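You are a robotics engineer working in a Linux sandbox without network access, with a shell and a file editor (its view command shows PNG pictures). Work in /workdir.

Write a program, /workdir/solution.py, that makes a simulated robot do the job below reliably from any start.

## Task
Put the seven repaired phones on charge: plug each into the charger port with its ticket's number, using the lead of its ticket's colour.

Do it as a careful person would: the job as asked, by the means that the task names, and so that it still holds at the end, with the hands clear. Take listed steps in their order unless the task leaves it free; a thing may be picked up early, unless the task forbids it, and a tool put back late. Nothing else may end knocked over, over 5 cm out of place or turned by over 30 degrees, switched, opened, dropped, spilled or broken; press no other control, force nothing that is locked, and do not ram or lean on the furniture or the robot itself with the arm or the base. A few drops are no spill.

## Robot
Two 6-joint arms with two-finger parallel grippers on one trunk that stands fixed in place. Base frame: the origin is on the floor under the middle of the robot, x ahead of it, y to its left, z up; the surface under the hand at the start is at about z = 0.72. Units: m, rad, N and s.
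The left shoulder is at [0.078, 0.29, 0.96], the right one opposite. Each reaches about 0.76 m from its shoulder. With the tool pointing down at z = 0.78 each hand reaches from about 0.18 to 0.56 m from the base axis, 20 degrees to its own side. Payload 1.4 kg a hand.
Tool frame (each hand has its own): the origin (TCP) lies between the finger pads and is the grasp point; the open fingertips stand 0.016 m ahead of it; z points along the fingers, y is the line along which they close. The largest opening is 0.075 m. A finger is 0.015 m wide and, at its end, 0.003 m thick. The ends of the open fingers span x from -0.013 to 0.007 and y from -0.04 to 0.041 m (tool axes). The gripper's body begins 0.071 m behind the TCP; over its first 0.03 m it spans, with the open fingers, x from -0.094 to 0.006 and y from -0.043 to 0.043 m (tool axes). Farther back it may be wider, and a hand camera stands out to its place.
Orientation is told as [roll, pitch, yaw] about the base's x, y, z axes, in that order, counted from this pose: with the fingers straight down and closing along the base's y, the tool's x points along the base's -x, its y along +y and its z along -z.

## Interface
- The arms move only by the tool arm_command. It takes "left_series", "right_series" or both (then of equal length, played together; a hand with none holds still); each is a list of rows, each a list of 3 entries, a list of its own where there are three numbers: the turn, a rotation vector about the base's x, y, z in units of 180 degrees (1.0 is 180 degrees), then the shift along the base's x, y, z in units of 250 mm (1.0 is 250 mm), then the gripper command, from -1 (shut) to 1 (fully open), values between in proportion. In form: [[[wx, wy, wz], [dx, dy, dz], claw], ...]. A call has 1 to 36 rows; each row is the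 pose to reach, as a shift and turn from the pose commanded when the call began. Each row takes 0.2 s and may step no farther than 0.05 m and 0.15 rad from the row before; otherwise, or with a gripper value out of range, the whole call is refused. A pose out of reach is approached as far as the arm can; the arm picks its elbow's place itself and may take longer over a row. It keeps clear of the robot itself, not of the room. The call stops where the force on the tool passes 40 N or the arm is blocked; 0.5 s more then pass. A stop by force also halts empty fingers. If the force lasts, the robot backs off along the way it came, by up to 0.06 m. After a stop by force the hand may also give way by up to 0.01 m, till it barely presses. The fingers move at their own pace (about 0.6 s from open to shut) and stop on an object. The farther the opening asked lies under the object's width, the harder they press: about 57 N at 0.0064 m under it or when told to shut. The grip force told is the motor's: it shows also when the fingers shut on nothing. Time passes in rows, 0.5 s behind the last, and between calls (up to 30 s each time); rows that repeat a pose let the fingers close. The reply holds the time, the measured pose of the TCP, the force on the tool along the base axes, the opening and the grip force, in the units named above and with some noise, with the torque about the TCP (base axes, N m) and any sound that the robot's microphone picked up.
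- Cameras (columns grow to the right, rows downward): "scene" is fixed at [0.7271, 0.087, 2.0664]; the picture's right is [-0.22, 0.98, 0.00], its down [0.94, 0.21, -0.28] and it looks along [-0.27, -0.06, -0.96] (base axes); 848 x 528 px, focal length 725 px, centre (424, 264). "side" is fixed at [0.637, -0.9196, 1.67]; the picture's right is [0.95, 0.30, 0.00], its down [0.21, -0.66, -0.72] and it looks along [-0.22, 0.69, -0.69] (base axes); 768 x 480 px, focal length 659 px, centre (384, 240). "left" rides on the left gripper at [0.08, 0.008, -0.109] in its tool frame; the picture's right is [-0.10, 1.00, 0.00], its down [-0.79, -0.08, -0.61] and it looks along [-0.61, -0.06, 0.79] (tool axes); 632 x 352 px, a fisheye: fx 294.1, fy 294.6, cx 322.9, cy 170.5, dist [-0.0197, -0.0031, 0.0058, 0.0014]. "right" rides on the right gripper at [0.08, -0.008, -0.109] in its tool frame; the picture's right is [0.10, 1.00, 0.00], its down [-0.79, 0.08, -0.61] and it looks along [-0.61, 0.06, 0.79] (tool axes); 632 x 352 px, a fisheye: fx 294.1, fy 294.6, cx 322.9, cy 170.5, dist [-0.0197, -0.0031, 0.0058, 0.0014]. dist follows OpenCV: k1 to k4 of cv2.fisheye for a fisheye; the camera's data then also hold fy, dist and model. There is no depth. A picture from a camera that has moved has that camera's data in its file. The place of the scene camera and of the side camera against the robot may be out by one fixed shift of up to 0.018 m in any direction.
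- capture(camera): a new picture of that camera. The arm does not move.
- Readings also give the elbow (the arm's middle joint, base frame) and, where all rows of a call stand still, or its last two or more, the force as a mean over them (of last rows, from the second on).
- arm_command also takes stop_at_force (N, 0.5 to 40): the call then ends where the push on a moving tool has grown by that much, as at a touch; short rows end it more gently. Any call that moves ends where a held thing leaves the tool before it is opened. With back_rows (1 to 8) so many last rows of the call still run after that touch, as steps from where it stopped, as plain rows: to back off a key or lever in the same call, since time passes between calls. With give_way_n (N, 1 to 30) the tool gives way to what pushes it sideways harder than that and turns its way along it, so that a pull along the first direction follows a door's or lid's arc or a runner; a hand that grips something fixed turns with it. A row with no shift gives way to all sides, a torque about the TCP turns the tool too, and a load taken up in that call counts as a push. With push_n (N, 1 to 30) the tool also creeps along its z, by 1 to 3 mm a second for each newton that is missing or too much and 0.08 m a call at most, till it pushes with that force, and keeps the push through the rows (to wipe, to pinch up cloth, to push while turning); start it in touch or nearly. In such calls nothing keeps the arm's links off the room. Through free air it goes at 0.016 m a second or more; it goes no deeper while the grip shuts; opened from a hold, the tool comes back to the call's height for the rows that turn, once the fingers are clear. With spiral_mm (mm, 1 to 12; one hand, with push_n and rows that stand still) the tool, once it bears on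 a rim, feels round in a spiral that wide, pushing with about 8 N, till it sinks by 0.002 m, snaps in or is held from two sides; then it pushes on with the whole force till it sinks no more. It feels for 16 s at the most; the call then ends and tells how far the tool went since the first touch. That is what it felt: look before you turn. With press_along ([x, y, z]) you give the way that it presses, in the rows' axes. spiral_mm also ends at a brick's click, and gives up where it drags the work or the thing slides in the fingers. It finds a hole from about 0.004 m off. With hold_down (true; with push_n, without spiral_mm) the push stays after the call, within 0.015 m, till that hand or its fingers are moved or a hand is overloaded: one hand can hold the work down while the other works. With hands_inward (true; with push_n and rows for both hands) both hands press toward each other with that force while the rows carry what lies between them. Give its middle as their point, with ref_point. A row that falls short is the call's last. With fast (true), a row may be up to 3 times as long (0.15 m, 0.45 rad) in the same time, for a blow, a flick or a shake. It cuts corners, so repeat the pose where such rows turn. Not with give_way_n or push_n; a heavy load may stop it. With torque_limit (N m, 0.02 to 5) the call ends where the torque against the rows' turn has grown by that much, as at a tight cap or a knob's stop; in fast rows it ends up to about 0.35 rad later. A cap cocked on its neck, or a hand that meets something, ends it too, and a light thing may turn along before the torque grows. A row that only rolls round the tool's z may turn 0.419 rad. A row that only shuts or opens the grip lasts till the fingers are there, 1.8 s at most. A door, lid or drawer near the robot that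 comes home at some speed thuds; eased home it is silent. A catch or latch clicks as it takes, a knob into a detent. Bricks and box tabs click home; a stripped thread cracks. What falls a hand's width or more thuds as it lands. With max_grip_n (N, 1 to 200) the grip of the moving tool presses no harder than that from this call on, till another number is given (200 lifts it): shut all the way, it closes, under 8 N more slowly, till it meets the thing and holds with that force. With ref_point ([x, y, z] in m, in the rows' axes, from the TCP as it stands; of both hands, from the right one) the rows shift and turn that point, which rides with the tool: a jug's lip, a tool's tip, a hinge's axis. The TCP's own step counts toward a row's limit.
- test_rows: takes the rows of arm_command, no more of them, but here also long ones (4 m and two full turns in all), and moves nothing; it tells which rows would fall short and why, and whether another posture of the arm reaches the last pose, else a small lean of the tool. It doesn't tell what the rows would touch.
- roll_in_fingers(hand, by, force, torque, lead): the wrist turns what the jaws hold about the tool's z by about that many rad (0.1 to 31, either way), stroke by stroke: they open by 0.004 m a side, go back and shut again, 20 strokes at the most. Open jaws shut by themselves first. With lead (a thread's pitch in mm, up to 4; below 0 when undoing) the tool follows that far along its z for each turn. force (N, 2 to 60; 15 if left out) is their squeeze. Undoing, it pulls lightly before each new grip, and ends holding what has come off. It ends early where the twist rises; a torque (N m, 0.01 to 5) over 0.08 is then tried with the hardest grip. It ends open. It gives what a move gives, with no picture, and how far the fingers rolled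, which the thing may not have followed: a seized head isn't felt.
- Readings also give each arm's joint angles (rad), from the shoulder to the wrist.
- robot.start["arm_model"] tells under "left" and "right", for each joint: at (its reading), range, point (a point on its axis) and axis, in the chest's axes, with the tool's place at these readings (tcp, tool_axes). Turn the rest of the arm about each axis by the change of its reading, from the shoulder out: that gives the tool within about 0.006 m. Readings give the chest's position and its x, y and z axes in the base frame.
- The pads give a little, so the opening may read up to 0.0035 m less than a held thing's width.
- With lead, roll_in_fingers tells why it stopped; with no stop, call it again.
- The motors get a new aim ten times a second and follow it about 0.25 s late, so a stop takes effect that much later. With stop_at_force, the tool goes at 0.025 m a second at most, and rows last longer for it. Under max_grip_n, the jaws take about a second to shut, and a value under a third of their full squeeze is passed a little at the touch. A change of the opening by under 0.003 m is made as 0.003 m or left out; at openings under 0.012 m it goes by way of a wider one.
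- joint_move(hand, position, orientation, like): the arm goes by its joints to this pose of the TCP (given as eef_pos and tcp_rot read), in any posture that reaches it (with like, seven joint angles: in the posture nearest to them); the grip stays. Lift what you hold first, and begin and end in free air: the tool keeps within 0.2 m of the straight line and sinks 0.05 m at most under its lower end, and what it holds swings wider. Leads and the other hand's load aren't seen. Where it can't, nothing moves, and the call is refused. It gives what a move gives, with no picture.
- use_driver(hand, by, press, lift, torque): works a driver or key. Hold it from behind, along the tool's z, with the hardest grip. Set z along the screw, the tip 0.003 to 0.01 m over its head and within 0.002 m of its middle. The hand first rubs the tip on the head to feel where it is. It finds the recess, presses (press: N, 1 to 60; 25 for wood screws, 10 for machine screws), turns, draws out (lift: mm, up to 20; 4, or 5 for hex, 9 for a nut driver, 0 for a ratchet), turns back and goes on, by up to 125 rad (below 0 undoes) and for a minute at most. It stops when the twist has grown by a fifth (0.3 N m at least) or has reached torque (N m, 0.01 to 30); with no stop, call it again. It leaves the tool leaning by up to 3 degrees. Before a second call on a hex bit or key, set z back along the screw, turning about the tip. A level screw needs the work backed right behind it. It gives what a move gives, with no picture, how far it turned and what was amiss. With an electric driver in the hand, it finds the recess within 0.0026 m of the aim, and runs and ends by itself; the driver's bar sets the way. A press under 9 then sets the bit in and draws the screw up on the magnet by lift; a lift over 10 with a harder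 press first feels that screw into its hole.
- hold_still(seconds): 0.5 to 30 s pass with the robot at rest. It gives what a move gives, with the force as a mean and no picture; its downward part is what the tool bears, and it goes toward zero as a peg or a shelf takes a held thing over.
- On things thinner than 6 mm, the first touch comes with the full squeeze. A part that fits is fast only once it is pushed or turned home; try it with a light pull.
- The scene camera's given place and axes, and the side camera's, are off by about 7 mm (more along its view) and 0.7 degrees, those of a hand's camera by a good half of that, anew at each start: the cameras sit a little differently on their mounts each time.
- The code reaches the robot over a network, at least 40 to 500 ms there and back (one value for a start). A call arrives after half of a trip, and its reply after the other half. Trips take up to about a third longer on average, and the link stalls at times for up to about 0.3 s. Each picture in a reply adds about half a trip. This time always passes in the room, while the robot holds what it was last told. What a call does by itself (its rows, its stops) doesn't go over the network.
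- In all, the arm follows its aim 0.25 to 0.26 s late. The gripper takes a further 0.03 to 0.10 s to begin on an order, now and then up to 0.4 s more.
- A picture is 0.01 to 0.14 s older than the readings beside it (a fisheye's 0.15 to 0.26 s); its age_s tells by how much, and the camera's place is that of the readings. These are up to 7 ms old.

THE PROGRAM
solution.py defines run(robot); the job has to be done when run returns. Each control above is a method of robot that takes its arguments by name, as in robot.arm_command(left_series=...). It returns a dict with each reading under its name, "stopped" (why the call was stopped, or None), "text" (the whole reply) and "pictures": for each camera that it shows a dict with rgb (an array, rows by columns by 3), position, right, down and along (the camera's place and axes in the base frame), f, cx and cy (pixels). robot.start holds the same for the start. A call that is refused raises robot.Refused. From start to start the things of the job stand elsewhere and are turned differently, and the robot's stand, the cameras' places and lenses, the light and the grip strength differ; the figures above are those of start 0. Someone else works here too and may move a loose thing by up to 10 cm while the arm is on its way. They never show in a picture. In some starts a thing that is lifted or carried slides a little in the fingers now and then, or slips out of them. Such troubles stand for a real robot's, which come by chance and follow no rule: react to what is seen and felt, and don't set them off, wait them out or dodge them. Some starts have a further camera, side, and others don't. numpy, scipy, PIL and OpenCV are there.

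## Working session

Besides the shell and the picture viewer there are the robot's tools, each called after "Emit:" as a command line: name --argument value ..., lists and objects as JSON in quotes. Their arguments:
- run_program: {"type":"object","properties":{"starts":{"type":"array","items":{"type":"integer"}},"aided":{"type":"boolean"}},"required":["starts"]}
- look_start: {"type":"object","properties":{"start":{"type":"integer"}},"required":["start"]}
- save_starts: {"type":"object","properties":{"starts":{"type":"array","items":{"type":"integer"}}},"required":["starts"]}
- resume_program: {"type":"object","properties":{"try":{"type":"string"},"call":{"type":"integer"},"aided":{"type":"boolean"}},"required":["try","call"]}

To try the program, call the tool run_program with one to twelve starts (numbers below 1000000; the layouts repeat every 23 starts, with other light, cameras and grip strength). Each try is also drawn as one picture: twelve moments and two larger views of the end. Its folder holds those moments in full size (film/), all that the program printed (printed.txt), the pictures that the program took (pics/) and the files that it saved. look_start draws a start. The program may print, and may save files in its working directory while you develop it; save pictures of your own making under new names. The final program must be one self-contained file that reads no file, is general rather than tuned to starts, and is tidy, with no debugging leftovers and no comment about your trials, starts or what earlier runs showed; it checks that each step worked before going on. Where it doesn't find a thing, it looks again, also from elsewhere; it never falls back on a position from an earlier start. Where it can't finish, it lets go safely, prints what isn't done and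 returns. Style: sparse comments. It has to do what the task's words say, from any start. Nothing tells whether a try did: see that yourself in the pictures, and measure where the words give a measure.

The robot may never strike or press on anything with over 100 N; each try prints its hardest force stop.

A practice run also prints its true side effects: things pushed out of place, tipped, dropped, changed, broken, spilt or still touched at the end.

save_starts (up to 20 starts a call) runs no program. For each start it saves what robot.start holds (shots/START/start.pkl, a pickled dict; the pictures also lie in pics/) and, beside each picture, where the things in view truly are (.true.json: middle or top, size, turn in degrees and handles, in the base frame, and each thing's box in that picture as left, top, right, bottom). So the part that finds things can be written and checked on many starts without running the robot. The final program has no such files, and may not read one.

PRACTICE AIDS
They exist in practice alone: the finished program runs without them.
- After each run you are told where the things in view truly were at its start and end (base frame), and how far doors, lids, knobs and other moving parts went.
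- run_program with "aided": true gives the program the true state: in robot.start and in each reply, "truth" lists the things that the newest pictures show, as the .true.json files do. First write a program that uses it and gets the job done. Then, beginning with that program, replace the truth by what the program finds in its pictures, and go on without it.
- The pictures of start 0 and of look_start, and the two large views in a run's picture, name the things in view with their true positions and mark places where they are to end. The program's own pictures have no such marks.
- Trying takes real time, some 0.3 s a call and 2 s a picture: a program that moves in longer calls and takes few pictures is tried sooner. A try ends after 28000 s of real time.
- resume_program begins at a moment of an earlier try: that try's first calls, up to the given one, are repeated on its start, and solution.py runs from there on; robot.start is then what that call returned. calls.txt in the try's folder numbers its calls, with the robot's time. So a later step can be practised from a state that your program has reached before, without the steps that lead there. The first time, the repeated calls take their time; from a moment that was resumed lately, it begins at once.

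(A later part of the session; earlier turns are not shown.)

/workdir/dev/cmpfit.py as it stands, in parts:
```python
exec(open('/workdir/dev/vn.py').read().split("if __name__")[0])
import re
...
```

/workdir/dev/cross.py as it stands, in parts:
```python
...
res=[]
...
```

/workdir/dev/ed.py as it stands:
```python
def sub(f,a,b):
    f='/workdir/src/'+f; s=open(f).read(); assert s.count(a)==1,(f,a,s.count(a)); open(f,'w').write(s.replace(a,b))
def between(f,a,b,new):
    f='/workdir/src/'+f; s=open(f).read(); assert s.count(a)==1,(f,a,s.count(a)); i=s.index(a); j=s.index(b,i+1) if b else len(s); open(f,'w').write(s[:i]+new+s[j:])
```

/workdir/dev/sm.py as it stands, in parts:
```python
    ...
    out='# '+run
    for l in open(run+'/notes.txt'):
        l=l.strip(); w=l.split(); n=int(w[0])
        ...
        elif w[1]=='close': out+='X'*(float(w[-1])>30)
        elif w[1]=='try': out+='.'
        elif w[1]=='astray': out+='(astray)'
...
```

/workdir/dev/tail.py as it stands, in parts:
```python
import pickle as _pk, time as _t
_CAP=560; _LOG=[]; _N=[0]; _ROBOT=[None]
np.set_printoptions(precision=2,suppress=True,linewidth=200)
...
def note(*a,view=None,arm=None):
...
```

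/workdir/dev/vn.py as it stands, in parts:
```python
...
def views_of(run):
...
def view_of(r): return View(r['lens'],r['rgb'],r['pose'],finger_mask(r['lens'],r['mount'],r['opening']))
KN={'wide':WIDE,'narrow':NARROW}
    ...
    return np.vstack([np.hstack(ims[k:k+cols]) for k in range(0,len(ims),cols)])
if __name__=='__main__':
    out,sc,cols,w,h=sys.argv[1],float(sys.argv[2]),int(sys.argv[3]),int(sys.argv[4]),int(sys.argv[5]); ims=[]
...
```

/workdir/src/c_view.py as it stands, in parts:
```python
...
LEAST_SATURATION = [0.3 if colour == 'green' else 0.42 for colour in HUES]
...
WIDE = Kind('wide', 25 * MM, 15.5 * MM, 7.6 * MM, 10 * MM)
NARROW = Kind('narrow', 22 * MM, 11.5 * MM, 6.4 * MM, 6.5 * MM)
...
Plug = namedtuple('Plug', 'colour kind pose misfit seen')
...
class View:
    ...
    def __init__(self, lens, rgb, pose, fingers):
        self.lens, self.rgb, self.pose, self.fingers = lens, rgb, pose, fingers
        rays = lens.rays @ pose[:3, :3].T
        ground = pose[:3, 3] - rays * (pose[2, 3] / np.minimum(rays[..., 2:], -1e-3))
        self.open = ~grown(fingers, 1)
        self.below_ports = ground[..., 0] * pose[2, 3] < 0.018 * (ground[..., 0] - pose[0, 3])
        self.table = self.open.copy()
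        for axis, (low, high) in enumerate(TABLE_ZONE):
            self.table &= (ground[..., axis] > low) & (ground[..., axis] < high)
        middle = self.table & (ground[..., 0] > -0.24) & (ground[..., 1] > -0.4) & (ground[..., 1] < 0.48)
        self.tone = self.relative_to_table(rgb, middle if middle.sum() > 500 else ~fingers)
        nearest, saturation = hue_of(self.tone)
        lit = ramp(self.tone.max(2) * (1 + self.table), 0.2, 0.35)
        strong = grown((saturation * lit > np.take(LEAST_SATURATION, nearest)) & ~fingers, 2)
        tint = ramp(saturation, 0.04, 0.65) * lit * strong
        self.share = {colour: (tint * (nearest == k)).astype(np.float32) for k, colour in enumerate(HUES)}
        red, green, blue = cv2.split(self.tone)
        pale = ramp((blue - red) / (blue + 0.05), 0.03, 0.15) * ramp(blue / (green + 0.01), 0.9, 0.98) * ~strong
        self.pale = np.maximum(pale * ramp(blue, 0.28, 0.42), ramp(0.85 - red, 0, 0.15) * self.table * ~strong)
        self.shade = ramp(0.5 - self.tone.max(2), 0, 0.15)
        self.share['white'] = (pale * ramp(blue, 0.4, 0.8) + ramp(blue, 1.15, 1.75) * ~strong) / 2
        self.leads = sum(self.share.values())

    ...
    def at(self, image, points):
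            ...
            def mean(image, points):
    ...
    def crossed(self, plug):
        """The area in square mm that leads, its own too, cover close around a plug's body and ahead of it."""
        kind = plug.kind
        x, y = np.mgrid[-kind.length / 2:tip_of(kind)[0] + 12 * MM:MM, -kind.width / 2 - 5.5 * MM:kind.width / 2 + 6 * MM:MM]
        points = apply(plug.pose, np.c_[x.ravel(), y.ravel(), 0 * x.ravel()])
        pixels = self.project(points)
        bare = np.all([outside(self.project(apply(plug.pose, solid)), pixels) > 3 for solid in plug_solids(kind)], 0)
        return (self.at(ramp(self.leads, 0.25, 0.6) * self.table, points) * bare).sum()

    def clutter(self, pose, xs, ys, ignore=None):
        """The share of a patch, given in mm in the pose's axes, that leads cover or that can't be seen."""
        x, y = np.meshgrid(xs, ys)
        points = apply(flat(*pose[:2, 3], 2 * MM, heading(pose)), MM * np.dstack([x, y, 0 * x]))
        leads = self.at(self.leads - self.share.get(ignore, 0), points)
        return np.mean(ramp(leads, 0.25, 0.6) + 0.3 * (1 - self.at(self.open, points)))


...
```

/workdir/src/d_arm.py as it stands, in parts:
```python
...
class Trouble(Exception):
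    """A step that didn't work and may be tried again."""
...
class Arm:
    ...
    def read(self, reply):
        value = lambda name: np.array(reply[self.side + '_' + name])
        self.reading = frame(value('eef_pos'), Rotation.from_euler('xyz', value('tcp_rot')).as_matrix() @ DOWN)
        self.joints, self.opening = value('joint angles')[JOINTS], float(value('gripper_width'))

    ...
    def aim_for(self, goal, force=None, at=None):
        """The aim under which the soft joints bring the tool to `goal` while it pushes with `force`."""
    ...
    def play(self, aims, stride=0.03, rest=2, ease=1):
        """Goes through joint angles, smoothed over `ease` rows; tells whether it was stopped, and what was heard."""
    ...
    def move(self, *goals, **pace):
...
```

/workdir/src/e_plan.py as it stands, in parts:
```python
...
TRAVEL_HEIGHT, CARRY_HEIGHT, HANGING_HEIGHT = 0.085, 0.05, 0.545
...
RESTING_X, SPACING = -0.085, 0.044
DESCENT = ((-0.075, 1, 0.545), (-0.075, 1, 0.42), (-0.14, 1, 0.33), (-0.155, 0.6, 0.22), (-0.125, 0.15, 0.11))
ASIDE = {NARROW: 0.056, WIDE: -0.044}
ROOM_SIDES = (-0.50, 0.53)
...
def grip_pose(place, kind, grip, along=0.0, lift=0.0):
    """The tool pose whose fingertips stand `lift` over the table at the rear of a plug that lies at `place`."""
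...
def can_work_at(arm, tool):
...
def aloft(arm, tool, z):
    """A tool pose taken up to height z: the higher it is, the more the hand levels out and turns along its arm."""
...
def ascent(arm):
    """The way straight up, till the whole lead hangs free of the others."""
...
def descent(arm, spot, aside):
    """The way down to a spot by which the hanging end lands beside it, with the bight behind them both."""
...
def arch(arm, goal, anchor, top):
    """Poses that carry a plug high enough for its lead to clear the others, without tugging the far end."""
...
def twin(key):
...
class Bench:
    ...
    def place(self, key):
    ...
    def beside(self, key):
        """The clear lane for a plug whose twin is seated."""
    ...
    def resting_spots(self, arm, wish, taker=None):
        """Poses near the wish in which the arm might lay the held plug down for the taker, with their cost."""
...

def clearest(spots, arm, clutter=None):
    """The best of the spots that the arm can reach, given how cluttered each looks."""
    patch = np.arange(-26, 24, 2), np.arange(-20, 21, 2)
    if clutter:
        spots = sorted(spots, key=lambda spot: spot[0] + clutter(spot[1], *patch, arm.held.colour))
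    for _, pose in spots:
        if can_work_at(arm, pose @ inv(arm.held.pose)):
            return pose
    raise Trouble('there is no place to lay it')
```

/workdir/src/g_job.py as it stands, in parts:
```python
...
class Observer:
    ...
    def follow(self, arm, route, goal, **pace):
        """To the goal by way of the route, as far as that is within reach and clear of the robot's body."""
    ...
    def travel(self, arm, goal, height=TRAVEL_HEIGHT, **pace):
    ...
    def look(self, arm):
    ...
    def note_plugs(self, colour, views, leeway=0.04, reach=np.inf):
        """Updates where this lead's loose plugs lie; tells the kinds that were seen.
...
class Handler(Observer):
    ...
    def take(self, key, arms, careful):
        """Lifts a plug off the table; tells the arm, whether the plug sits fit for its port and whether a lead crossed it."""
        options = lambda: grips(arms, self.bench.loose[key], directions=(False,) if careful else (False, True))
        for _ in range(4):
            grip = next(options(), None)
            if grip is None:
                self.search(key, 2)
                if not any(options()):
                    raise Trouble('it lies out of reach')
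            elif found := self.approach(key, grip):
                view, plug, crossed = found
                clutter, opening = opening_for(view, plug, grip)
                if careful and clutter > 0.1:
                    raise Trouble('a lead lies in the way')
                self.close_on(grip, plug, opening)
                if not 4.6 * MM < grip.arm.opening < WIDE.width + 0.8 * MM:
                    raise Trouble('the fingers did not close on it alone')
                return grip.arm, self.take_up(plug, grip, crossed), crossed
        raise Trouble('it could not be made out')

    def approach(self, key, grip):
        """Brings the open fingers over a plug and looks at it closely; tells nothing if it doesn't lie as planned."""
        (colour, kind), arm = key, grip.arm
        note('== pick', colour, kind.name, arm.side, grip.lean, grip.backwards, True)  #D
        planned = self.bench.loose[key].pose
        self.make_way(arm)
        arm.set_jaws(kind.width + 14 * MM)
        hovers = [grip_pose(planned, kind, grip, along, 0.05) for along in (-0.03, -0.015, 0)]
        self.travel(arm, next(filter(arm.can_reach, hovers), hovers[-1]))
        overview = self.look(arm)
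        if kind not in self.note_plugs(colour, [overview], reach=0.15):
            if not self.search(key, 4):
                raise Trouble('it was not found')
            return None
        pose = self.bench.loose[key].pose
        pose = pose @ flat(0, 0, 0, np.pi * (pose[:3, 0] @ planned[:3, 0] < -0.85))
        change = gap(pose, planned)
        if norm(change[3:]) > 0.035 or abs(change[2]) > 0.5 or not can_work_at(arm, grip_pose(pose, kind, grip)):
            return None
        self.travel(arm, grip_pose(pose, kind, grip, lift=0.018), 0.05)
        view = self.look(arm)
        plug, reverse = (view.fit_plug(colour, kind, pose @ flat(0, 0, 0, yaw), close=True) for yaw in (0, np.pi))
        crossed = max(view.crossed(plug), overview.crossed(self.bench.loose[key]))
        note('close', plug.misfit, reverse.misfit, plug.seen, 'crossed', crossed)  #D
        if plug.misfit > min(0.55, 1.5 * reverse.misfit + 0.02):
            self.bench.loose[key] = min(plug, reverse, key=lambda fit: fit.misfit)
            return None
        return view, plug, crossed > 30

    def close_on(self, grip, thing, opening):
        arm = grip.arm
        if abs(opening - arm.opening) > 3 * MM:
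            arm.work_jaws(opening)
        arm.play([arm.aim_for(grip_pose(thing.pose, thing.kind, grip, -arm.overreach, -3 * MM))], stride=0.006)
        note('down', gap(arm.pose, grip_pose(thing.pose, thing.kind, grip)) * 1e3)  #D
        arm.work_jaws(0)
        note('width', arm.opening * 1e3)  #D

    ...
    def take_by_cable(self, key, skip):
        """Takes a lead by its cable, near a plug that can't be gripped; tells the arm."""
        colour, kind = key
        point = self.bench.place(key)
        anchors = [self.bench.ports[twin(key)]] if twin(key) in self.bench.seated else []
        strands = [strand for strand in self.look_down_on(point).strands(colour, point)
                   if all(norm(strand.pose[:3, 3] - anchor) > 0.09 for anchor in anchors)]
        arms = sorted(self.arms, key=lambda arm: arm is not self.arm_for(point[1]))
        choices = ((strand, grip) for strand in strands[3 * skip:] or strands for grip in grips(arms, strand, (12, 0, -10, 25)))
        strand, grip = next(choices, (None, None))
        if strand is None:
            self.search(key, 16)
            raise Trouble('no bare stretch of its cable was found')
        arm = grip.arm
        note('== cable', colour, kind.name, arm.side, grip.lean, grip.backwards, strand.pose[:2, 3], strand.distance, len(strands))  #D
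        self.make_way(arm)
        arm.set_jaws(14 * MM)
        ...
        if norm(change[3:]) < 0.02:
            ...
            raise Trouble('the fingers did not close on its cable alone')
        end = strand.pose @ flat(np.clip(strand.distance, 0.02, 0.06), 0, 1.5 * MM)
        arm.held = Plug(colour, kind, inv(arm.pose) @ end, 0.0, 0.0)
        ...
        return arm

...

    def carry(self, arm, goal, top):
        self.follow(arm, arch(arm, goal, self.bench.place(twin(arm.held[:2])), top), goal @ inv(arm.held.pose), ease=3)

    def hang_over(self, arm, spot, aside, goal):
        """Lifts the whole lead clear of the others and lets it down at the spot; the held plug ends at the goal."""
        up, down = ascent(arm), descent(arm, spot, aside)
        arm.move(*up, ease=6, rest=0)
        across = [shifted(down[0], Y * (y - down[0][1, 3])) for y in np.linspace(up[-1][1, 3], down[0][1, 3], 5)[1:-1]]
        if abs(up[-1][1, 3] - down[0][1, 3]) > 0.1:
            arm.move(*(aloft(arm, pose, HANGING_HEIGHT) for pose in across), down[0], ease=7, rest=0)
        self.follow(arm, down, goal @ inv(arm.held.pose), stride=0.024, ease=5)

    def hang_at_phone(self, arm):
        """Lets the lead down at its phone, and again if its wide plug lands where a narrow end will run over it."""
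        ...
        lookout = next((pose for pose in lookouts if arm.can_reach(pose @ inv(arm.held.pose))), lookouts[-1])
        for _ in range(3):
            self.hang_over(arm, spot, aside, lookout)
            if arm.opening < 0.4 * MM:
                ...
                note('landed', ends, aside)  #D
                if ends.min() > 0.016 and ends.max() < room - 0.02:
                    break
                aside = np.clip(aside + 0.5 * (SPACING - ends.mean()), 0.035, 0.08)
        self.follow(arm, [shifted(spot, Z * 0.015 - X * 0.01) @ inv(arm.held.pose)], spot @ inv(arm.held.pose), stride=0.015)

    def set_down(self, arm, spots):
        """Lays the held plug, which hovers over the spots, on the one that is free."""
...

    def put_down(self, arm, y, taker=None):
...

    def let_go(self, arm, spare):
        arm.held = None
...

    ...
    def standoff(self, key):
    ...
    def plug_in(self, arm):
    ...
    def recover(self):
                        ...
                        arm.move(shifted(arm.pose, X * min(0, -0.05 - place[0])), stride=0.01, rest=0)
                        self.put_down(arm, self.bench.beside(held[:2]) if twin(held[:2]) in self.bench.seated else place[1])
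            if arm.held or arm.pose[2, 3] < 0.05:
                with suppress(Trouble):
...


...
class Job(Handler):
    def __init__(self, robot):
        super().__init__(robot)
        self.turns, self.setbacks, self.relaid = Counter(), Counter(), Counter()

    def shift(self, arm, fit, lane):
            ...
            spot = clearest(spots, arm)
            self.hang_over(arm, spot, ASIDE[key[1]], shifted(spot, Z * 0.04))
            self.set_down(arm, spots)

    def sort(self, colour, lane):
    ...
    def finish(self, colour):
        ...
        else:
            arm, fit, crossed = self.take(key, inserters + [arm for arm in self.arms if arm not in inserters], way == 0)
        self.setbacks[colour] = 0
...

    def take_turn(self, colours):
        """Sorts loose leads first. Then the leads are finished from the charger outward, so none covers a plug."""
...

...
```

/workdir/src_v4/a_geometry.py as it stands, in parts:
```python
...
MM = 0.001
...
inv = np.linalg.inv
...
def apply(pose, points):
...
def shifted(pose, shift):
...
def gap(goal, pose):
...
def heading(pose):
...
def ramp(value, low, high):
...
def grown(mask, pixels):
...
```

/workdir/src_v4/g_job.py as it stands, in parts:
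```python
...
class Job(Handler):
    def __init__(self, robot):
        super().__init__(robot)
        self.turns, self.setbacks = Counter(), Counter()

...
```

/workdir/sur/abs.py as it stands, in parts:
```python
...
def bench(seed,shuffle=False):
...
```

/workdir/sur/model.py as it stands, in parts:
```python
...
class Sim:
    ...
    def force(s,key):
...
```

View /workdir/v/a.png

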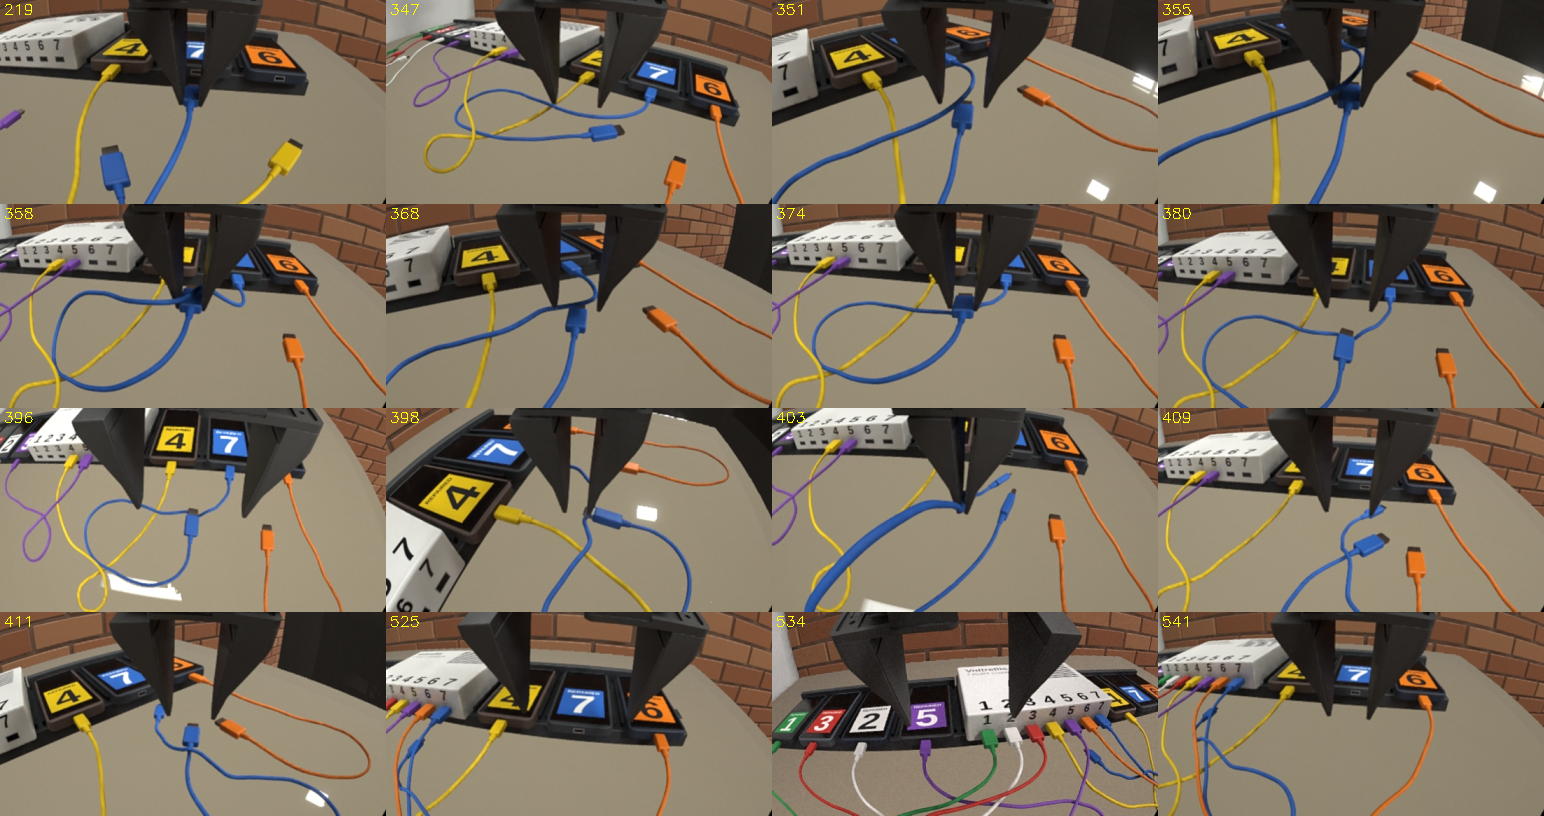

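```bash
cd /workdir; cat > /tmp/e5.py <<'EOF'
exec(open('/workdir/dev/ed.py').read())
sub('c_view.py','''        x, y = np.mgrid[-kind.length / 2:tip_of''','''        x, y = np.mgrid[-kind.length / 2 - 4 * MM:tip_of''')
sub('c_view.py','''return (self.at(ramp(self.leads, 0.25, 0.6) * self.table, points) * bare).sum()''','''return (self.at(ramp(self.leads, 0.25, 0.6) * self.open * self.below_ports, points) * bare).sum()''')
sub('e_plan.py','ASIDE = {NARROW: 0.056, WIDE: -0.044}','ASIDE = {NARROW: 0.03, WIDE: -0.04}')
between('e_plan.py','def clearest(spots',None,'''def clearest(spots, arm, views=()):
    """The best of the spots that the arm can reach. The held lead hides each spot from one of the views at most."""
    patch = np.arange(-26, 32, 2), np.arange(-20, 21, 2)
    clutter = lambda pose: min((view.clutter(pose, *patch) for view in views), default=0)
    for _, pose in sorted(spots, key=lambda spot: spot[0] + 1.5 * clutter(spot[1])):
        if can_work_at(arm, pose @ inv(arm.held.pose)):
            return pose
    raise Trouble('there is no place to lay it')
''')
between('g_job.py','    def carry(self, arm, goal, top):','    def hang_at_phone','''    def carry(self, arm, goal, top):
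        self.follow(arm, arch(arm, goal, self.bench.place(twin(arm.held[:2])), top), goal @ inv(arm.held.pose), ease=3)

    def hang_over(self, arm, spot, aside, goal):
        """Lifts the whole lead clear of the others and lets it down at the spot; the held plug ends at the goal."""
        up, down = ascent(arm), descent(arm, spot, aside)
        arm.move(*up, ease=6, rest=0)
        across = [shifted(down[0], Y * (y - down[0][1, 3])) for y in np.linspace(up[-1][1, 3], down[0][1, 3], 5)[1:-1]]
        arm.move(*(aloft(arm, pose, HANGING_HEIGHT) for pose in across), down[0], ease=7, rest=12)
        self.follow(arm, down, goal @ inv(arm.held.pose), stride=0.024, ease=5)

''')
sub('g_job.py','''        for _ in range(3):
            self.hang_over(arm, spot, aside, lookout)''','''        for _ in range(3):
            self.hang_over(arm, spot, aside, lookout)''')
sub('g_job.py','''                if ends.min() > 0.016 and ends.max() < room - 0.02:
                    break
                aside = np.clip(aside + 0.5 * (SPACING - ends.mean()), 0.035, 0.08)
''','''                if ends.min() > 0.014 and ends.max() < room - 0.022:
                    break
                aside += np.clip(0.5 * (0.036 - ends.mean()), -0.015, 0.015)
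''')
between('g_job.py','    def set_down(self, arm, spots):','    def let_go(','''    def look_over(self, arm, spot):
        """Two views of a spot, from either side, with the plug in hand; tells also whether a lead hangs in the grip."""
        views, clinging = [], []
        for side in sorted((1, -1), key=lambda side: side * (spot[1, 3] - arm.pose[1, 3])):
            tools = [shifted(spot, Z * 0.045 + Y * side * y) @ inv(arm.held.pose) for y in (0.025, 0)]
            self.travel(arm, next(filter(arm.can_reach, tools), tools[-1]), CARRY_HEIGHT)
            views.append(self.look(arm))
            clinging.append(views[-1].crossed(arm.held._replace(pose=arm.pose @ arm.held.pose)))
        note('cling', np.array(clinging))  #D
        self.note_plugs(arm.held.colour, views, reach=0.2)
        return views, min(clinging) > 15

    def set_down(self, arm, spots, views):
        """Lays the held plug on the spot that is clearest in the views."""
        held, spot = arm.held, clearest(spots, arm, views)
        note('put', spot[:2, 3], np.degrees(heading(spot)))  #D
        tool = spot @ inv(held.pose)
        self.travel(arm, shifted(tool, Z * 0.012), CARRY_HEIGHT, rest=0)
        arm.play([arm.aim_for(shifted(tool, -Z * MM))], stride=0.006)
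        self.bench.loose[held[:2]] = held._replace(pose=spot)
        self.let_go(arm, 14 * MM)

''')
sub('g_job.py','''                        self.put_down(arm, self.bench.beside(held[:2]) if twin(held[:2]) in self.bench.seated else place[1])
''','''                        anchored = twin(held[:2]) in self.bench.seated
                        spots = self.bench.resting_spots(arm, self.bench.beside(held[:2]) if anchored else place[1])
                        spot = clearest(spots, arm)
                        self.carry(arm, shifted(spot, Z * 0.045), 0)
                        self.set_down(arm, spots, self.look_over(arm, spot)[0])
''')
sub('g_job.py','self.turns, self.setbacks, self.relaid = Counter(), Counter(), Counter()','self.turns, self.setbacks = Counter(), Counter()')
sub('g_job.py','''            self.hang_over(arm, spot, ASIDE[key[1]], shifted(spot, Z * 0.04))
            self.set_down(arm, spots)
''','''            self.hang_over(arm, spot, ASIDE[key[1]], shifted(spot, Z * 0.045))
            self.set_down(arm, spots, self.look_over(arm, spot)[0])
''')
between('g_job.py','''            arm, fit, crossed = self.take(key, inserters +''','    def take_turn','''            arm, fit, crossed = self.take(key, inserters + [arm for arm in self.arms if arm not in inserters], False)
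        self.setbacks[colour] = 0
        if crossed or not fit or arm not in inserters:
            spots = self.bench.resting_spots(arm, self.bench.beside(key), arm if arm in inserters else inserters[0])
            spot = clearest(spots, arm)
            if abs(spot[1, 3] - arm.pose[1, 3]) > 0.1:
                self.carry(arm, shifted(spot, Z * 0.045), 0)
            views, hooked = self.look_over(arm, spot)
            # A lead that is caught in the grip would drag its phone along.
            if hooked or not fit or arm not in inserters:
                return self.set_down(arm, spots, views)
        self.carry(arm, self.standoff(key), 0.2)
        self.plug_in(arm)

''')
sub('g_job.py','''        for _ in range(4):
            grip = next(options(), None)''','''        for _ in range(3):
            grip = next(options(), None)''')
sub('g_job.py','''        point = self.bench.place(key)
        anchors''','''        point = apply(self.bench.loose[key].pose, -0.03 * X)[:2]
        anchors''')
sub('g_job.py','anchor) > 0.09 for','anchor) > 0.11 for')
sub('g_job.py','np.clip(strand.distance, 0.02, 0.06)','np.clip(strand.distance + 0.03, 0.03, 0.06)')
sub('d_arm.py','''        self.joints, self.opening =''','''        self.force = value('ft_force')  #D
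        self.joints, self.opening =''')
sub('g_job.py',"gap(arm.pose, grip_pose(thing.pose, thing.kind, grip)) * 1e3)  #D","gap(arm.pose, grip_pose(thing.pose, thing.kind, grip)) * 1e3, 'F', arm.force[2], 'sag', sag)  #D")
sub('g_job.py',"""        arm.play([arm.aim_for(grip_pose(thing.pose, thing.kind, grip, -arm""","""        sag = arm.force[2], round((arm.commanded - arm.reading)[2, 3] * 2e3, 1)  #D
        arm.play([arm.aim_for(grip_pose(thing.pose, thing.kind, grip, -arm""")
EOF
python3 /tmp/e5.py; dev/build.sh; python3 - <<'EOF'
s=open('/workdir/dev/sm.py').read()
s=s.replace("        elif w[1]=='try':","        elif w[1]=='cling': v=re.findall(r'-?\\d+\\.?\\d*',l[l.index('['):l.index(']')]); out+='H'*(min(map(float,v))>15)\n        elif w[1]=='try':",1)
open('/workdir/dev/sm.py','w').write(s)
exec(open('/workdir/dev/vn.py').read().split("if __name__")[0])
import glob
for run in sorted(glob.glob('runs/024_*')+glob.glob('runs/023_start[1234]')):
    V=views_of(run); out=[]
    for l in open(run+'/notes.txt'):
        w=l.split(); n=int(w[0])
        if w[1]=='put' and n in V and V[n]['held'] and (run[-2:]!='30' or n<130 or n>500):
            r=V[n]; v=view_of(r); c,k,p=r['held']; out.append('%d%s%s:%d'%(n,c[0],k[0],v.crossed(Plug(c,KN[k],r['pose']@inv(r['mount'])@p,0,0))))
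    print(run,' '.join(out))
EOF
```

```text
runs/023_start1 30on:0 49bn:0 67rn:0 105gn:0 144wn:0 223pw:0 259wn:0 353pw:0 409ww:0
runs/023_start2 30bn:0 89pn:0 129bn:0 149ww:0 232pn:0 249pn:0 367ow:0 381ow:0
runs/023_start3 29pn:0 69bn:0 87rn:2 144wn:0 357rw:0 393gw:0
runs/023_start4 29pn:0 70bn:0 129wn:0 258pw:0
runs/024_start28 30on:0 100pn:0 171on:0 190bn:0 278pn:0 374yw:30 389yw:0 510rw:23 524rw:0 538rw:0 555rw:0
runs/024_start30 62gn:0 81wn:0 122bn:0 514gn:0 532wn:0 549wn:0
runs/024_start31 78bn:25 183pn:0 280pw:0
runs/024_start32 30rn:0 100bw:0 117bn:0 135wn:0 201pn:0 242on:27 358bw:1 374bw:16 403bw:7 456ow:0
```

```bash
cd /workdir; python3 dev/vn.py v/a.png 2.4 4 160 130 runs/024_start28 510 374 524 runs/024_start32 358 374 242 runs/024_start31 78 runs/023_start2 344 409 418 runs/023_start3 390 393
```

```text
(no output)
```

View /workdir/v/a.png

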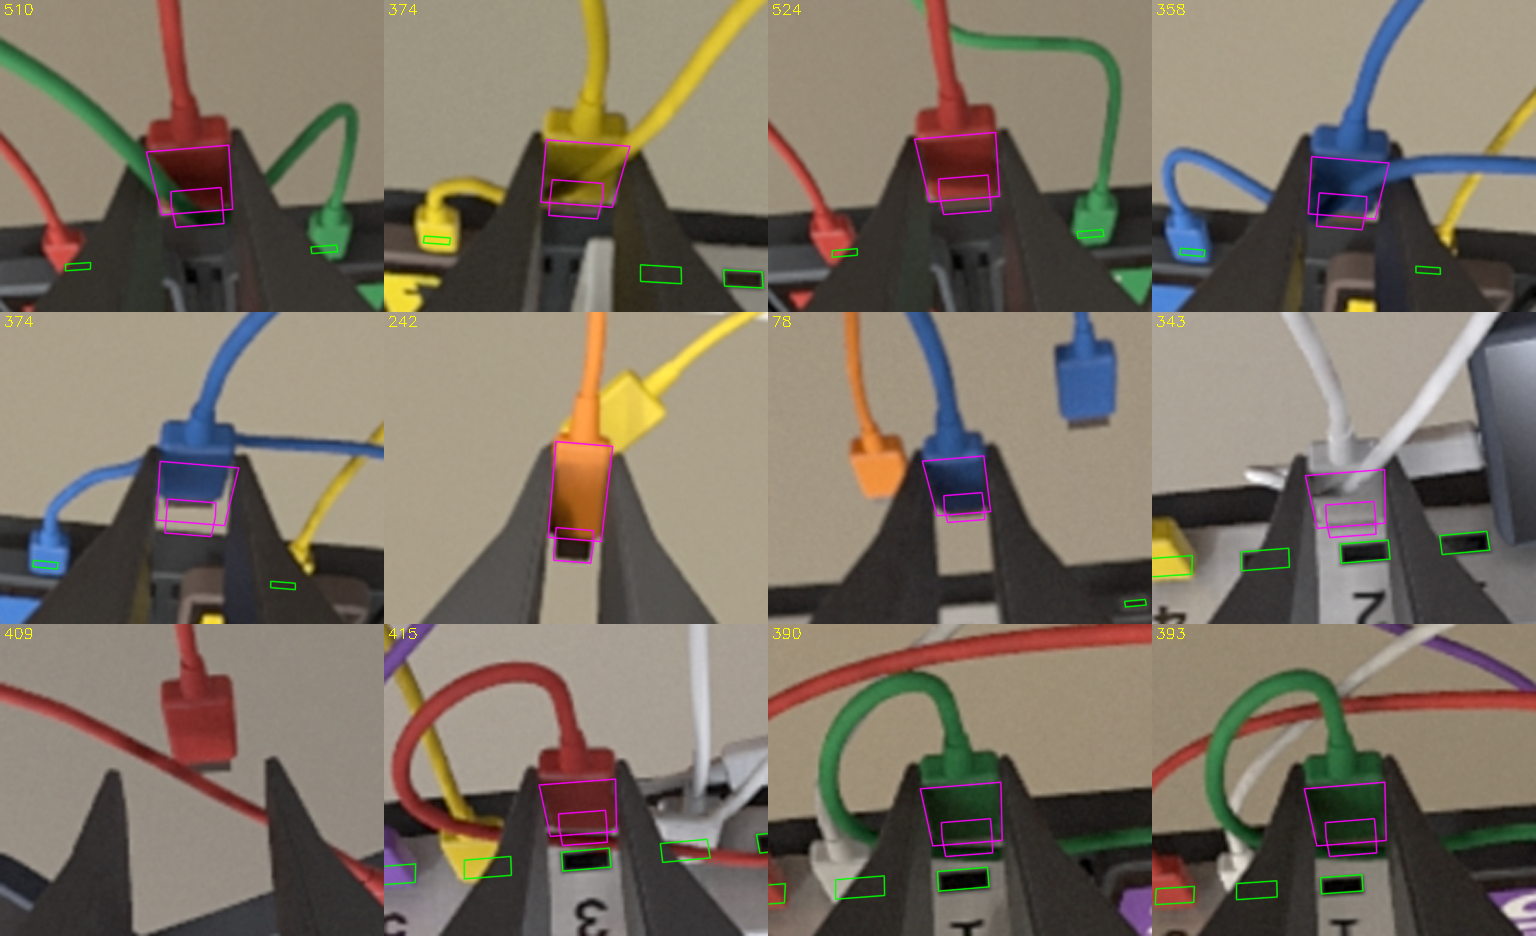

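```bash
cd /workdir; cat > /tmp/e6.py <<'EOF'
exec(open('/workdir/dev/ed.py').read())
sub('c_view.py','''grown((saturation * lit > np.take(LEAST_SATURATION, nearest)) & ~fingers, 2)''','''grown(saturation * lit > np.take(LEAST_SATURATION, nearest), 2)''')
sub('c_view.py','''* self.open * self.below_ports, points)''','''* self.below_ports, points)''')
sub('c_view.py','''leads = self.at(self.leads - self.share.get(ignore, 0), points)''','''leads = self.at((self.leads - self.share.get(ignore, 0)) * self.open, points)''')
EOF
python3 /tmp/e6.py; dev/build.sh; python3 - <<'EOF'
exec(open('/workdir/dev/vn.py').read().split("if __name__")[0])
import glob
for run in sorted(glob.glob('runs/024_*')+glob.glob('runs/023_start[1234]')):
    V=views_of(run); out=[]
    for l in open(run+'/notes.txt'):
        w=l.split(); n=int(w[0])
        if w[1]=='put' and n in V and V[n]['held'] and (run[-2:]!='30' or n<130 or n>500) or (run[-6:],n,w[1])==('start2',343,'hold'):
            r=V[n]; v=view_of(r); c,k,p=r['held']; out.append('%d%s%s:%d'%(n,c[0],k[0],v.crossed(Plug(c,KN[k],r['pose']@inv(r['mount'])@p,0,0))))
    print(run,' '.join(out))
EOF
python3 dev/cross.py runs/023_start[234] runs/024_start3[12]
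```

```text
runs/023_start1 30on:0 49bn:0 67rn:0 105gn:0 144wn:0 223pw:0 259wn:3 353pw:0 409ww:0
runs/023_start2 30bn:0 89pn:0 129bn:0 149ww:0 232pn:0 249pn:0 343ww:30 367ow:0 381ow:0
runs/023_start3 29pn:0 69bn:0 87rn:2 144wn:0 357rw:0 393gw:0
runs/023_start4 29pn:0 70bn:0 129wn:0 258pw:0
runs/024_start28 30on:0 100pn:0 171on:0 190bn:0 278pn:0 374yw:38 389yw:1 510rw:63 524rw:0 538rw:0 555rw:3
runs/024_start30 62gn:0 81wn:0 122bn:0 514gn:0 532wn:0 549wn:0
runs/024_start31 78bn:38 183pn:0 280pw:0
runs/024_start32 30rn:0 100bw:0 117bn:0 135wn:0 201pn:0 242on:29 358bw:32 374bw:28 403bw:11 456ow:0
106 [111, 97, 94, 92, 79, 76, 66, 62, 58, 57, 56, 55, 54, 51, 49, 36, 32, 32, 30, 21, 21, 19, 18, 17, 5, 3, 0, 0, 0, 0, 0, 0, 0, 0, 0, 0, 0, 0, 0, 0, 0, 0, 0, 0, 0, 0, 0, 0, 0, 0, 0, 0, 0, 0, 0, 0, 0, 0, 0, 0, 0, 0, 0, 0, 0, 0, 0, 0, 0, 0, 0, 0, 0, 0, 0, 0, 0, 0, 0, 0, 0, 0, 0, 0, 0, 0, 0, 0, 0, 0, 0, 0, 0, 0, 0, 0, 0, 0, 0, 0, 0, 0, 0, 0, 0, 0]
```

```bash
cd /workdir; sed -i 's/crossed > 30/crossed > 12/' src/g_job.py; sed -i 's/>30)/>12)/' dev/sm.py; sed -i 's/_CAP=560/_CAP=620/' dev/tail.py; dev/build.sh; grep -n "put_down\|relaid" src/*.py
```

```text
(no output)
```

Emit:
run_program --starts '[30,33,34,35,36,37]'

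```text
start 30: the program ran to its end; ended at 1425 s after 620 calls; force stops 0; side effects: charge yellow lead a is still touched; picture: runs/025_start30/film.png
truly, at the start (base frame, m): green lead middle [0.36, 0.05, 0.722]; wide green plug middle [0.482, 0.093, 0.724], turned -82.0 degrees; narrow green plug middle [0.49, 0.045, 0.723], turned -82.0 degrees; red lead middle [0.358, 0.295, 0.722]; wide red plug middle [0.485, 0.277, 0.724], turned -109.0 degrees; narrow red plug middle [0.47, 0.232, 0.723], turned -109.0 degrees; white lead middle [0.376, -0.251, 0.724]; wide white plug middle [0.473, -0.166, 0.724], turned -57.0 degrees; narrow white plug middle [0.498, -0.207, 0.723], turned -58.0 degrees; purple lead middle [0.369, -0.386, 0.724]; wide purple plug middle [0.485, -0.434, 0.724], turned -123.0 degrees; narrow purple plug middle [0.464, -0.478, 0.723], turned -121.0 degrees; yellow lead middle [0.344, -0.365, 0.724]; wide yellow plug middle [0.458, -0.309, 0.724], turned -78.0 degrees; narrow yellow plug middle [0.475, -0.354, 0.724], turned -77.0 degrees; blue lead middle [0.294, 0.13, 0.722]
truly, at the end (base frame, m): green lead middle [0.366, 0.279, 0.728]; wide green plug middle [0.434, 0.314, 0.724], turned -101.0 degrees; narrow green plug middle [0.529, 0.29, 0.746], turned -90.0 degrees; red lead middle [0.366, 0.211, 0.727]; wide red plug middle [0.439, 0.236, 0.724], turned -110.0 degrees; narrow red plug middle [0.529, 0.208, 0.746], turned -90.0 degrees; white lead middle [0.361, 0.104, 0.726]; wide white plug middle [0.413, 0.153, 0.724], turned -95.0 degrees; narrow white plug middle [0.529, 0.126, 0.746], turned -90.0 degrees; purple lead middle [0.362, 0.042, 0.728]; wide purple plug middle [0.429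, 0.071, 0.725], turned -105.0 degrees; narrow purple plug middle [0.529, 0.044, 0.746], turned -90.0 degrees; yellow lead middle [0.383, -0.209, 0.731]; wide yellow plug middle [0.442, -0.197, 0.731], turned -163.0 degrees; narrow yellow plug middle [0.496, -0.267, 0.745], turned -95.0 degrees; blue lead middle [0.423, -0.259, 0.73]
call cap
real 1576 s

start 33: the program ran to its end; ended at 1517 s after 620 calls; force stops 0; side effects: charge white lead c is still touched; picture: runs/025_start33/film.png
truly, at the start (base frame, m): green lead middle [0.302, 0.093, 0.722]; wide green plug middle [0.425, 0.134, 0.724], turned -82.0 degrees; narrow green plug middle [0.431, 0.087, 0.723], turned -82.0 degrees; red lead middle [0.303, 0.311, 0.723]; wide red plug middle [0.41, 0.381, 0.724], turned -62.0 degrees; narrow red plug middle [0.43, 0.337, 0.723], turned -71.0 degrees; white lead middle [0.283, -0.123, 0.723]; wide white plug middle [0.402, -0.076, 0.725], turned -79.0 degrees; narrow white plug middle [0.413, -0.122, 0.723], turned -80.0 degrees; purple lead middle [0.323, -0.291, 0.722]; wide purple plug middle [0.452, -0.299, 0.724], turned -104.0 degrees; narrow purple plug middle [0.441, -0.346, 0.723], turned -104.0 degrees; yellow lead middle [0.273, -0.158, 0.723]; wide yellow plug middle [0.403, -0.177, 0.724], turned -100.0 degrees; narrow yellow plug middle [0.383, -0.219, 0.723], turned -108.0 degrees; blue lead middle [0.285, 0.229, 0.722]
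truly, at the end (base frame, m): green lead middle [0.392, 0.228, 0.744]; wide green plug middle [0.478, 0.071, 0.753], turned -90.0 degrees; narrow green plug middle [0.479, 0.39, 0.746], turned -90.0 degrees; red lead middle [0.403, 0.166, 0.744]; wide red plug middle [0.478, 0.016, 0.753], turned -92.0 degrees; narrow red plug middle [0.479, 0.308, 0.746], turned -90.0 degrees; white lead middle [0.424, 0.051, 0.758]; wide white plug middle [0.478, 0.043, 0.753], turned 90.0 degrees; narrow white plug middle [0.395, 0.0, 0.73], turned -22.0 degrees; purple lead middle [0.401, 0.081, 0.743]; wide purple plug middle [0.478, -0.041, 0.752], turned -91.0 degrees; narrow purple plug middle [0.479, 0.144, 0.746], turned -90.0 degrees; yellow lead middle [0.421, 0.071, 0.775]; wide yellow plug middle [0.477, -0.012, 0.752], turned -94.0 degrees; narrow yellow plug middle [0.426, 0.184, 0.729], turned 154.0 degrees; blue lead middle [0.355, -0.174, 0.734]
call cap
real 1889 s

start 34: the program ran to its end; ended at 1681 s after 620 calls; force stops 0; side effects: none; picture: runs/025_start34/film.png
truly, at the start (base frame, m): green lead middle [0.333, 0.106, 0.724]; wide green plug middle [0.459, 0.097, 0.724], turned -107.0 degrees; narrow green plug middle [0.451, 0.048, 0.723], turned -105.0 degrees; red lead middle [0.307, 0.245, 0.722]; wide red plug middle [0.406, 0.328, 0.724], turned -60.0 degrees; narrow red plug middle [0.43, 0.286, 0.723], turned -60.0 degrees; white lead middle [0.368, -0.052, 0.723]; wide white plug middle [0.495, -0.097, 0.724], turned -120.0 degrees; narrow white plug middle [0.461, -0.133, 0.724], turned -118.0 degrees; purple lead middle [0.33, -0.365, 0.722]; wide purple plug middle [0.459, -0.369, 0.724], turned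 -102.0 degrees; narrow purple plug middle [0.449, -0.416, 0.723], turned -102.0 degrees; yellow lead middle [0.349, -0.199, 0.722]; wide yellow plug middle [0.477, -0.209, 0.724], turned -105.0 degrees; narrow yellow plug middle [0.465, -0.256, 0.723], turned -106.0 degrees; blue lead middle [0.292, 0.124, 0.723]
truly, at the end (base frame, m): green lead middle [0.441, 0.179, 0.747]; wide green plug middle [0.528, 0.021, 0.753], turned -90.0 degrees; narrow green plug middle [0.529, 0.34, 0.746], turned -90.0 degrees; red lead middle [0.446, 0.111, 0.747]; wide red plug middle [0.528, -0.035, 0.753], turned -90.0 degrees; narrow red plug middle [0.529, 0.258, 0.746], turned -90.0 degrees; white lead middle [0.43, 0.088, 0.733]; wide white plug middle [0.528, -0.007, 0.753], turned -91.0 degrees; narrow white plug middle [0.529, 0.176, 0.746], turned -90.0 degrees; purple lead middle [0.429, 0.0, 0.734]; wide purple plug middle [0.528, -0.091, 0.753], turned -91.0 degrees; narrow purple plug middle [0.529, 0.094, 0.746], turned -90.0 degrees; yellow lead middle [0.405, -0.138, 0.731]; wide yellow plug middle [0.528, -0.063, 0.753], turned -90.0 degrees; narrow yellow plug middle [0.529, -0.22, 0.746], turned -90.0 degrees; blue lead middle [0.429, -0.132, 0.745]
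call cap
real 2116 s

start 35: the program ran to its end; ended at 1634 s after 620 calls; force stops 0; side effects: charge green lead a is still touched; picture: runs/025_start35/film.png
truly, at the start (base frame, m): green lead middle [0.265, 0.123, 0.722]; wide green plug middle [0.389, 0.087, 0.724], turned -117.0 degrees; narrow green plug middle [0.367, 0.045, 0.723], turned -117.0 degrees; red lead middle [0.229, 0.337, 0.722]; wide red plug middle [0.358, 0.329, 0.724], turned -104.0 degrees; narrow red plug middle [0.346, 0.282, 0.723], turned -104.0 degrees; white lead middle [0.218, -0.205, 0.723]; wide white plug middle [0.342, -0.168, 0.724], turned -84.0 degrees; narrow white plug middle [0.346, -0.216, 0.723], turned -84.0 degrees; purple lead middle [0.166, -0.355, 0.721]; wide purple plug middle [0.295, -0.358, 0.724], turned -102.0 degrees; narrow purple plug middle [0.285, -0.405, 0.723], turned -102.0 degrees; yellow lead middle [0.247, -0.286, 0.723]; wide yellow plug middle [0.375, -0.303, 0.724], turned -108.0 degrees; narrow yellow plug middle [0.36, -0.348, 0.723], turned -109.0 degrees; blue lead middle [0.179, 0.203, 0.722]
truly, at the end (base frame, m): green lead middle [0.345, 0.13, 0.745]; wide green plug middle [0.424, -0.029, 0.751], turned -90.0 degrees; narrow green plug middle [0.429, 0.29, 0.746], turned -90.0 degrees; red lead middle [0.346, 0.06, 0.747]; wide red plug middle [0.428, -0.086, 0.753], turned -90.0 degrees; narrow red plug middle [0.429, 0.208, 0.746], turned -90.0 degrees; white lead middle [0.328, 0.032, 0.733]; wide white plug middle [0.428, -0.057, 0.753], turned -92.0 degrees; narrow white plug middle [0.428, 0.124, 0.746], turned -86.0 degrees; purple lead middle [0.329, -0.051, 0.734]; wide purple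 plug middle [0.428, -0.141, 0.753], turned -91.0 degrees; narrow purple plug middle [0.429, 0.044, 0.746], turned -89.0 degrees; yellow lead middle [0.305, -0.196, 0.732]; wide yellow plug middle [0.428, -0.113, 0.753], turned -90.0 degrees; narrow yellow plug middle [0.429, -0.27, 0.746], turned -90.0 degrees; blue lead middle [0.305, -0.28, 0.733]
call cap
real 1845 s

start 36: the program ran to its end; ended at 1224 s after 441 calls; force stops 0; side effects: none; picture: runs/025_start36/film.png
truly, at the start (base frame, m): green lead middle [0.327, 0.081, 0.723]; wide green plug middle [0.439, 0.148, 0.724], turned -74.0 degrees; narrow green plug middle [0.453, 0.102, 0.723], turned -73.0 degrees; red lead middle [0.284, 0.26, 0.722]; wide red plug middle [0.386, 0.338, 0.724], turned -63.0 degrees; narrow red plug middle [0.408, 0.296, 0.723], turned -63.0 degrees; white lead middle [0.367, -0.148, 0.722]; wide white plug middle [0.49, -0.108, 0.724], turned -83.0 degrees; narrow white plug middle [0.496, -0.156, 0.723], turned -83.0 degrees; purple lead middle [0.328, -0.293, 0.723]; wide purple plug middle [0.454, -0.321, 0.724], turned -110.0 degrees; narrow purple plug middle [0.436, -0.364, 0.723], turned -114.0 degrees; yellow lead middle [0.372, -0.252, 0.723]; wide yellow plug middle [0.494, -0.206, 0.724], turned -80.0 degrees; narrow yellow plug middle [0.499, -0.251, 0.723], turned -84.0 degrees; blue lead middle [0.371, 0.276, 0.724]
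truly, at the end (base frame, m): green lead middle [0.443, 0.18, 0.746]; wide green plug middle [0.529, 0.021, 0.753], turned -90.0 degrees; narrow green plug middle [0.529, 0.34, 0.746], turned -90.0 degrees; red lead middle [0.446, 0.11, 0.748]; wide red plug middle [0.529, -0.035, 0.753], turned -90.0 degrees; narrow red plug middle [0.529, 0.258, 0.746], turned -90.0 degrees; white lead middle [0.429, 0.085, 0.734]; wide white plug middle [0.528, -0.007, 0.753], turned -90.0 degrees; narrow white plug middle [0.529, 0.176, 0.746], turned -90.0 degrees; purple lead middle [0.429, -0.001, 0.735]; wide purple plug middle [0.528, -0.091, 0.753], turned -90.0 degrees; narrow purple plug middle [0.529, 0.094, 0.746], turned -90.0 degrees; yellow lead middle [0.425, -0.141, 0.734]; wide yellow plug middle [0.528, -0.063, 0.753], turned 90.0 degrees; narrow yellow plug middle [0.529, -0.22, 0.746], turned 90.0 degrees; blue lead middle [0.407, -0.223, 0.732]
real 1250 s

start 37: the program ran to its end; ended at 1424 s after 620 calls; force stops 0; side effects: charge red lead a is still touched; picture: runs/025_start37/film.png
truly, at the start (base frame, m): green lead middle [0.352, 0.051, 0.722]; wide green plug middle [0.48, 0.046, 0.724], turned -103.0 degrees; narrow green plug middle [0.472, -0.001, 0.723], turned -103.0 degrees; red lead middle [0.377, 0.259, 0.722]; wide red plug middle [0.497, 0.213, 0.724], turned -122.0 degrees; narrow red plug middle [0.472, 0.172, 0.723], turned -122.0 degrees; white lead middle [0.308, -0.184, 0.723]; wide white plug middle [0.415, -0.205, 0.724], turned -117.0 degrees; narrow white plug middle [0.439, -0.245, 0.723], turned -111.0 degrees; purple lead middle [0.357, -0.549, 0.722]; wide purple plug middle [0.455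, -0.465, 0.724], turned -60.0 degrees; narrow purple plug middle [0.479, -0.507, 0.723], turned -60.0 degrees; yellow lead middle [0.331, -0.331, 0.722]; wide yellow plug middle [0.459, -0.311, 0.724], turned -92.0 degrees; narrow yellow plug middle [0.457, -0.359, 0.723], turned -92.0 degrees; blue lead middle [0.27, 0.125, 0.722]
truly, at the end (base frame, m): green lead middle [0.371, 0.253, 0.727]; wide green plug middle [0.45, 0.258, 0.724], turned -117.0 degrees; narrow green plug middle [0.529, 0.241, 0.746], turned -90.0 degrees; red lead middle [0.38, 0.156, 0.739]; wide red plug middle [0.453, 0.109, 0.772], turned -91.0 degrees; narrow red plug middle [0.529, 0.158, 0.746], turned -90.0 degrees; white lead middle [0.421, -0.025, 0.734]; wide white plug middle [0.528, -0.107, 0.753], turned 90.0 degrees; narrow white plug middle [0.513, 0.073, 0.747], turned 99.0 degrees; purple lead middle [0.429, -0.101, 0.735]; wide purple plug middle [0.528, -0.191, 0.753], turned -90.0 degrees; narrow purple plug middle [0.528, -0.006, 0.746], turned -90.0 degrees; yellow lead middle [0.406, -0.246, 0.732]; wide yellow plug middle [0.528, -0.163, 0.753], turned -90.0 degrees; narrow yellow plug middle [0.529, -0.32, 0.746], turned -90.0 degrees; blue lead middle [0.406, -0.329, 0.733]
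call cap
real 1570 s
```

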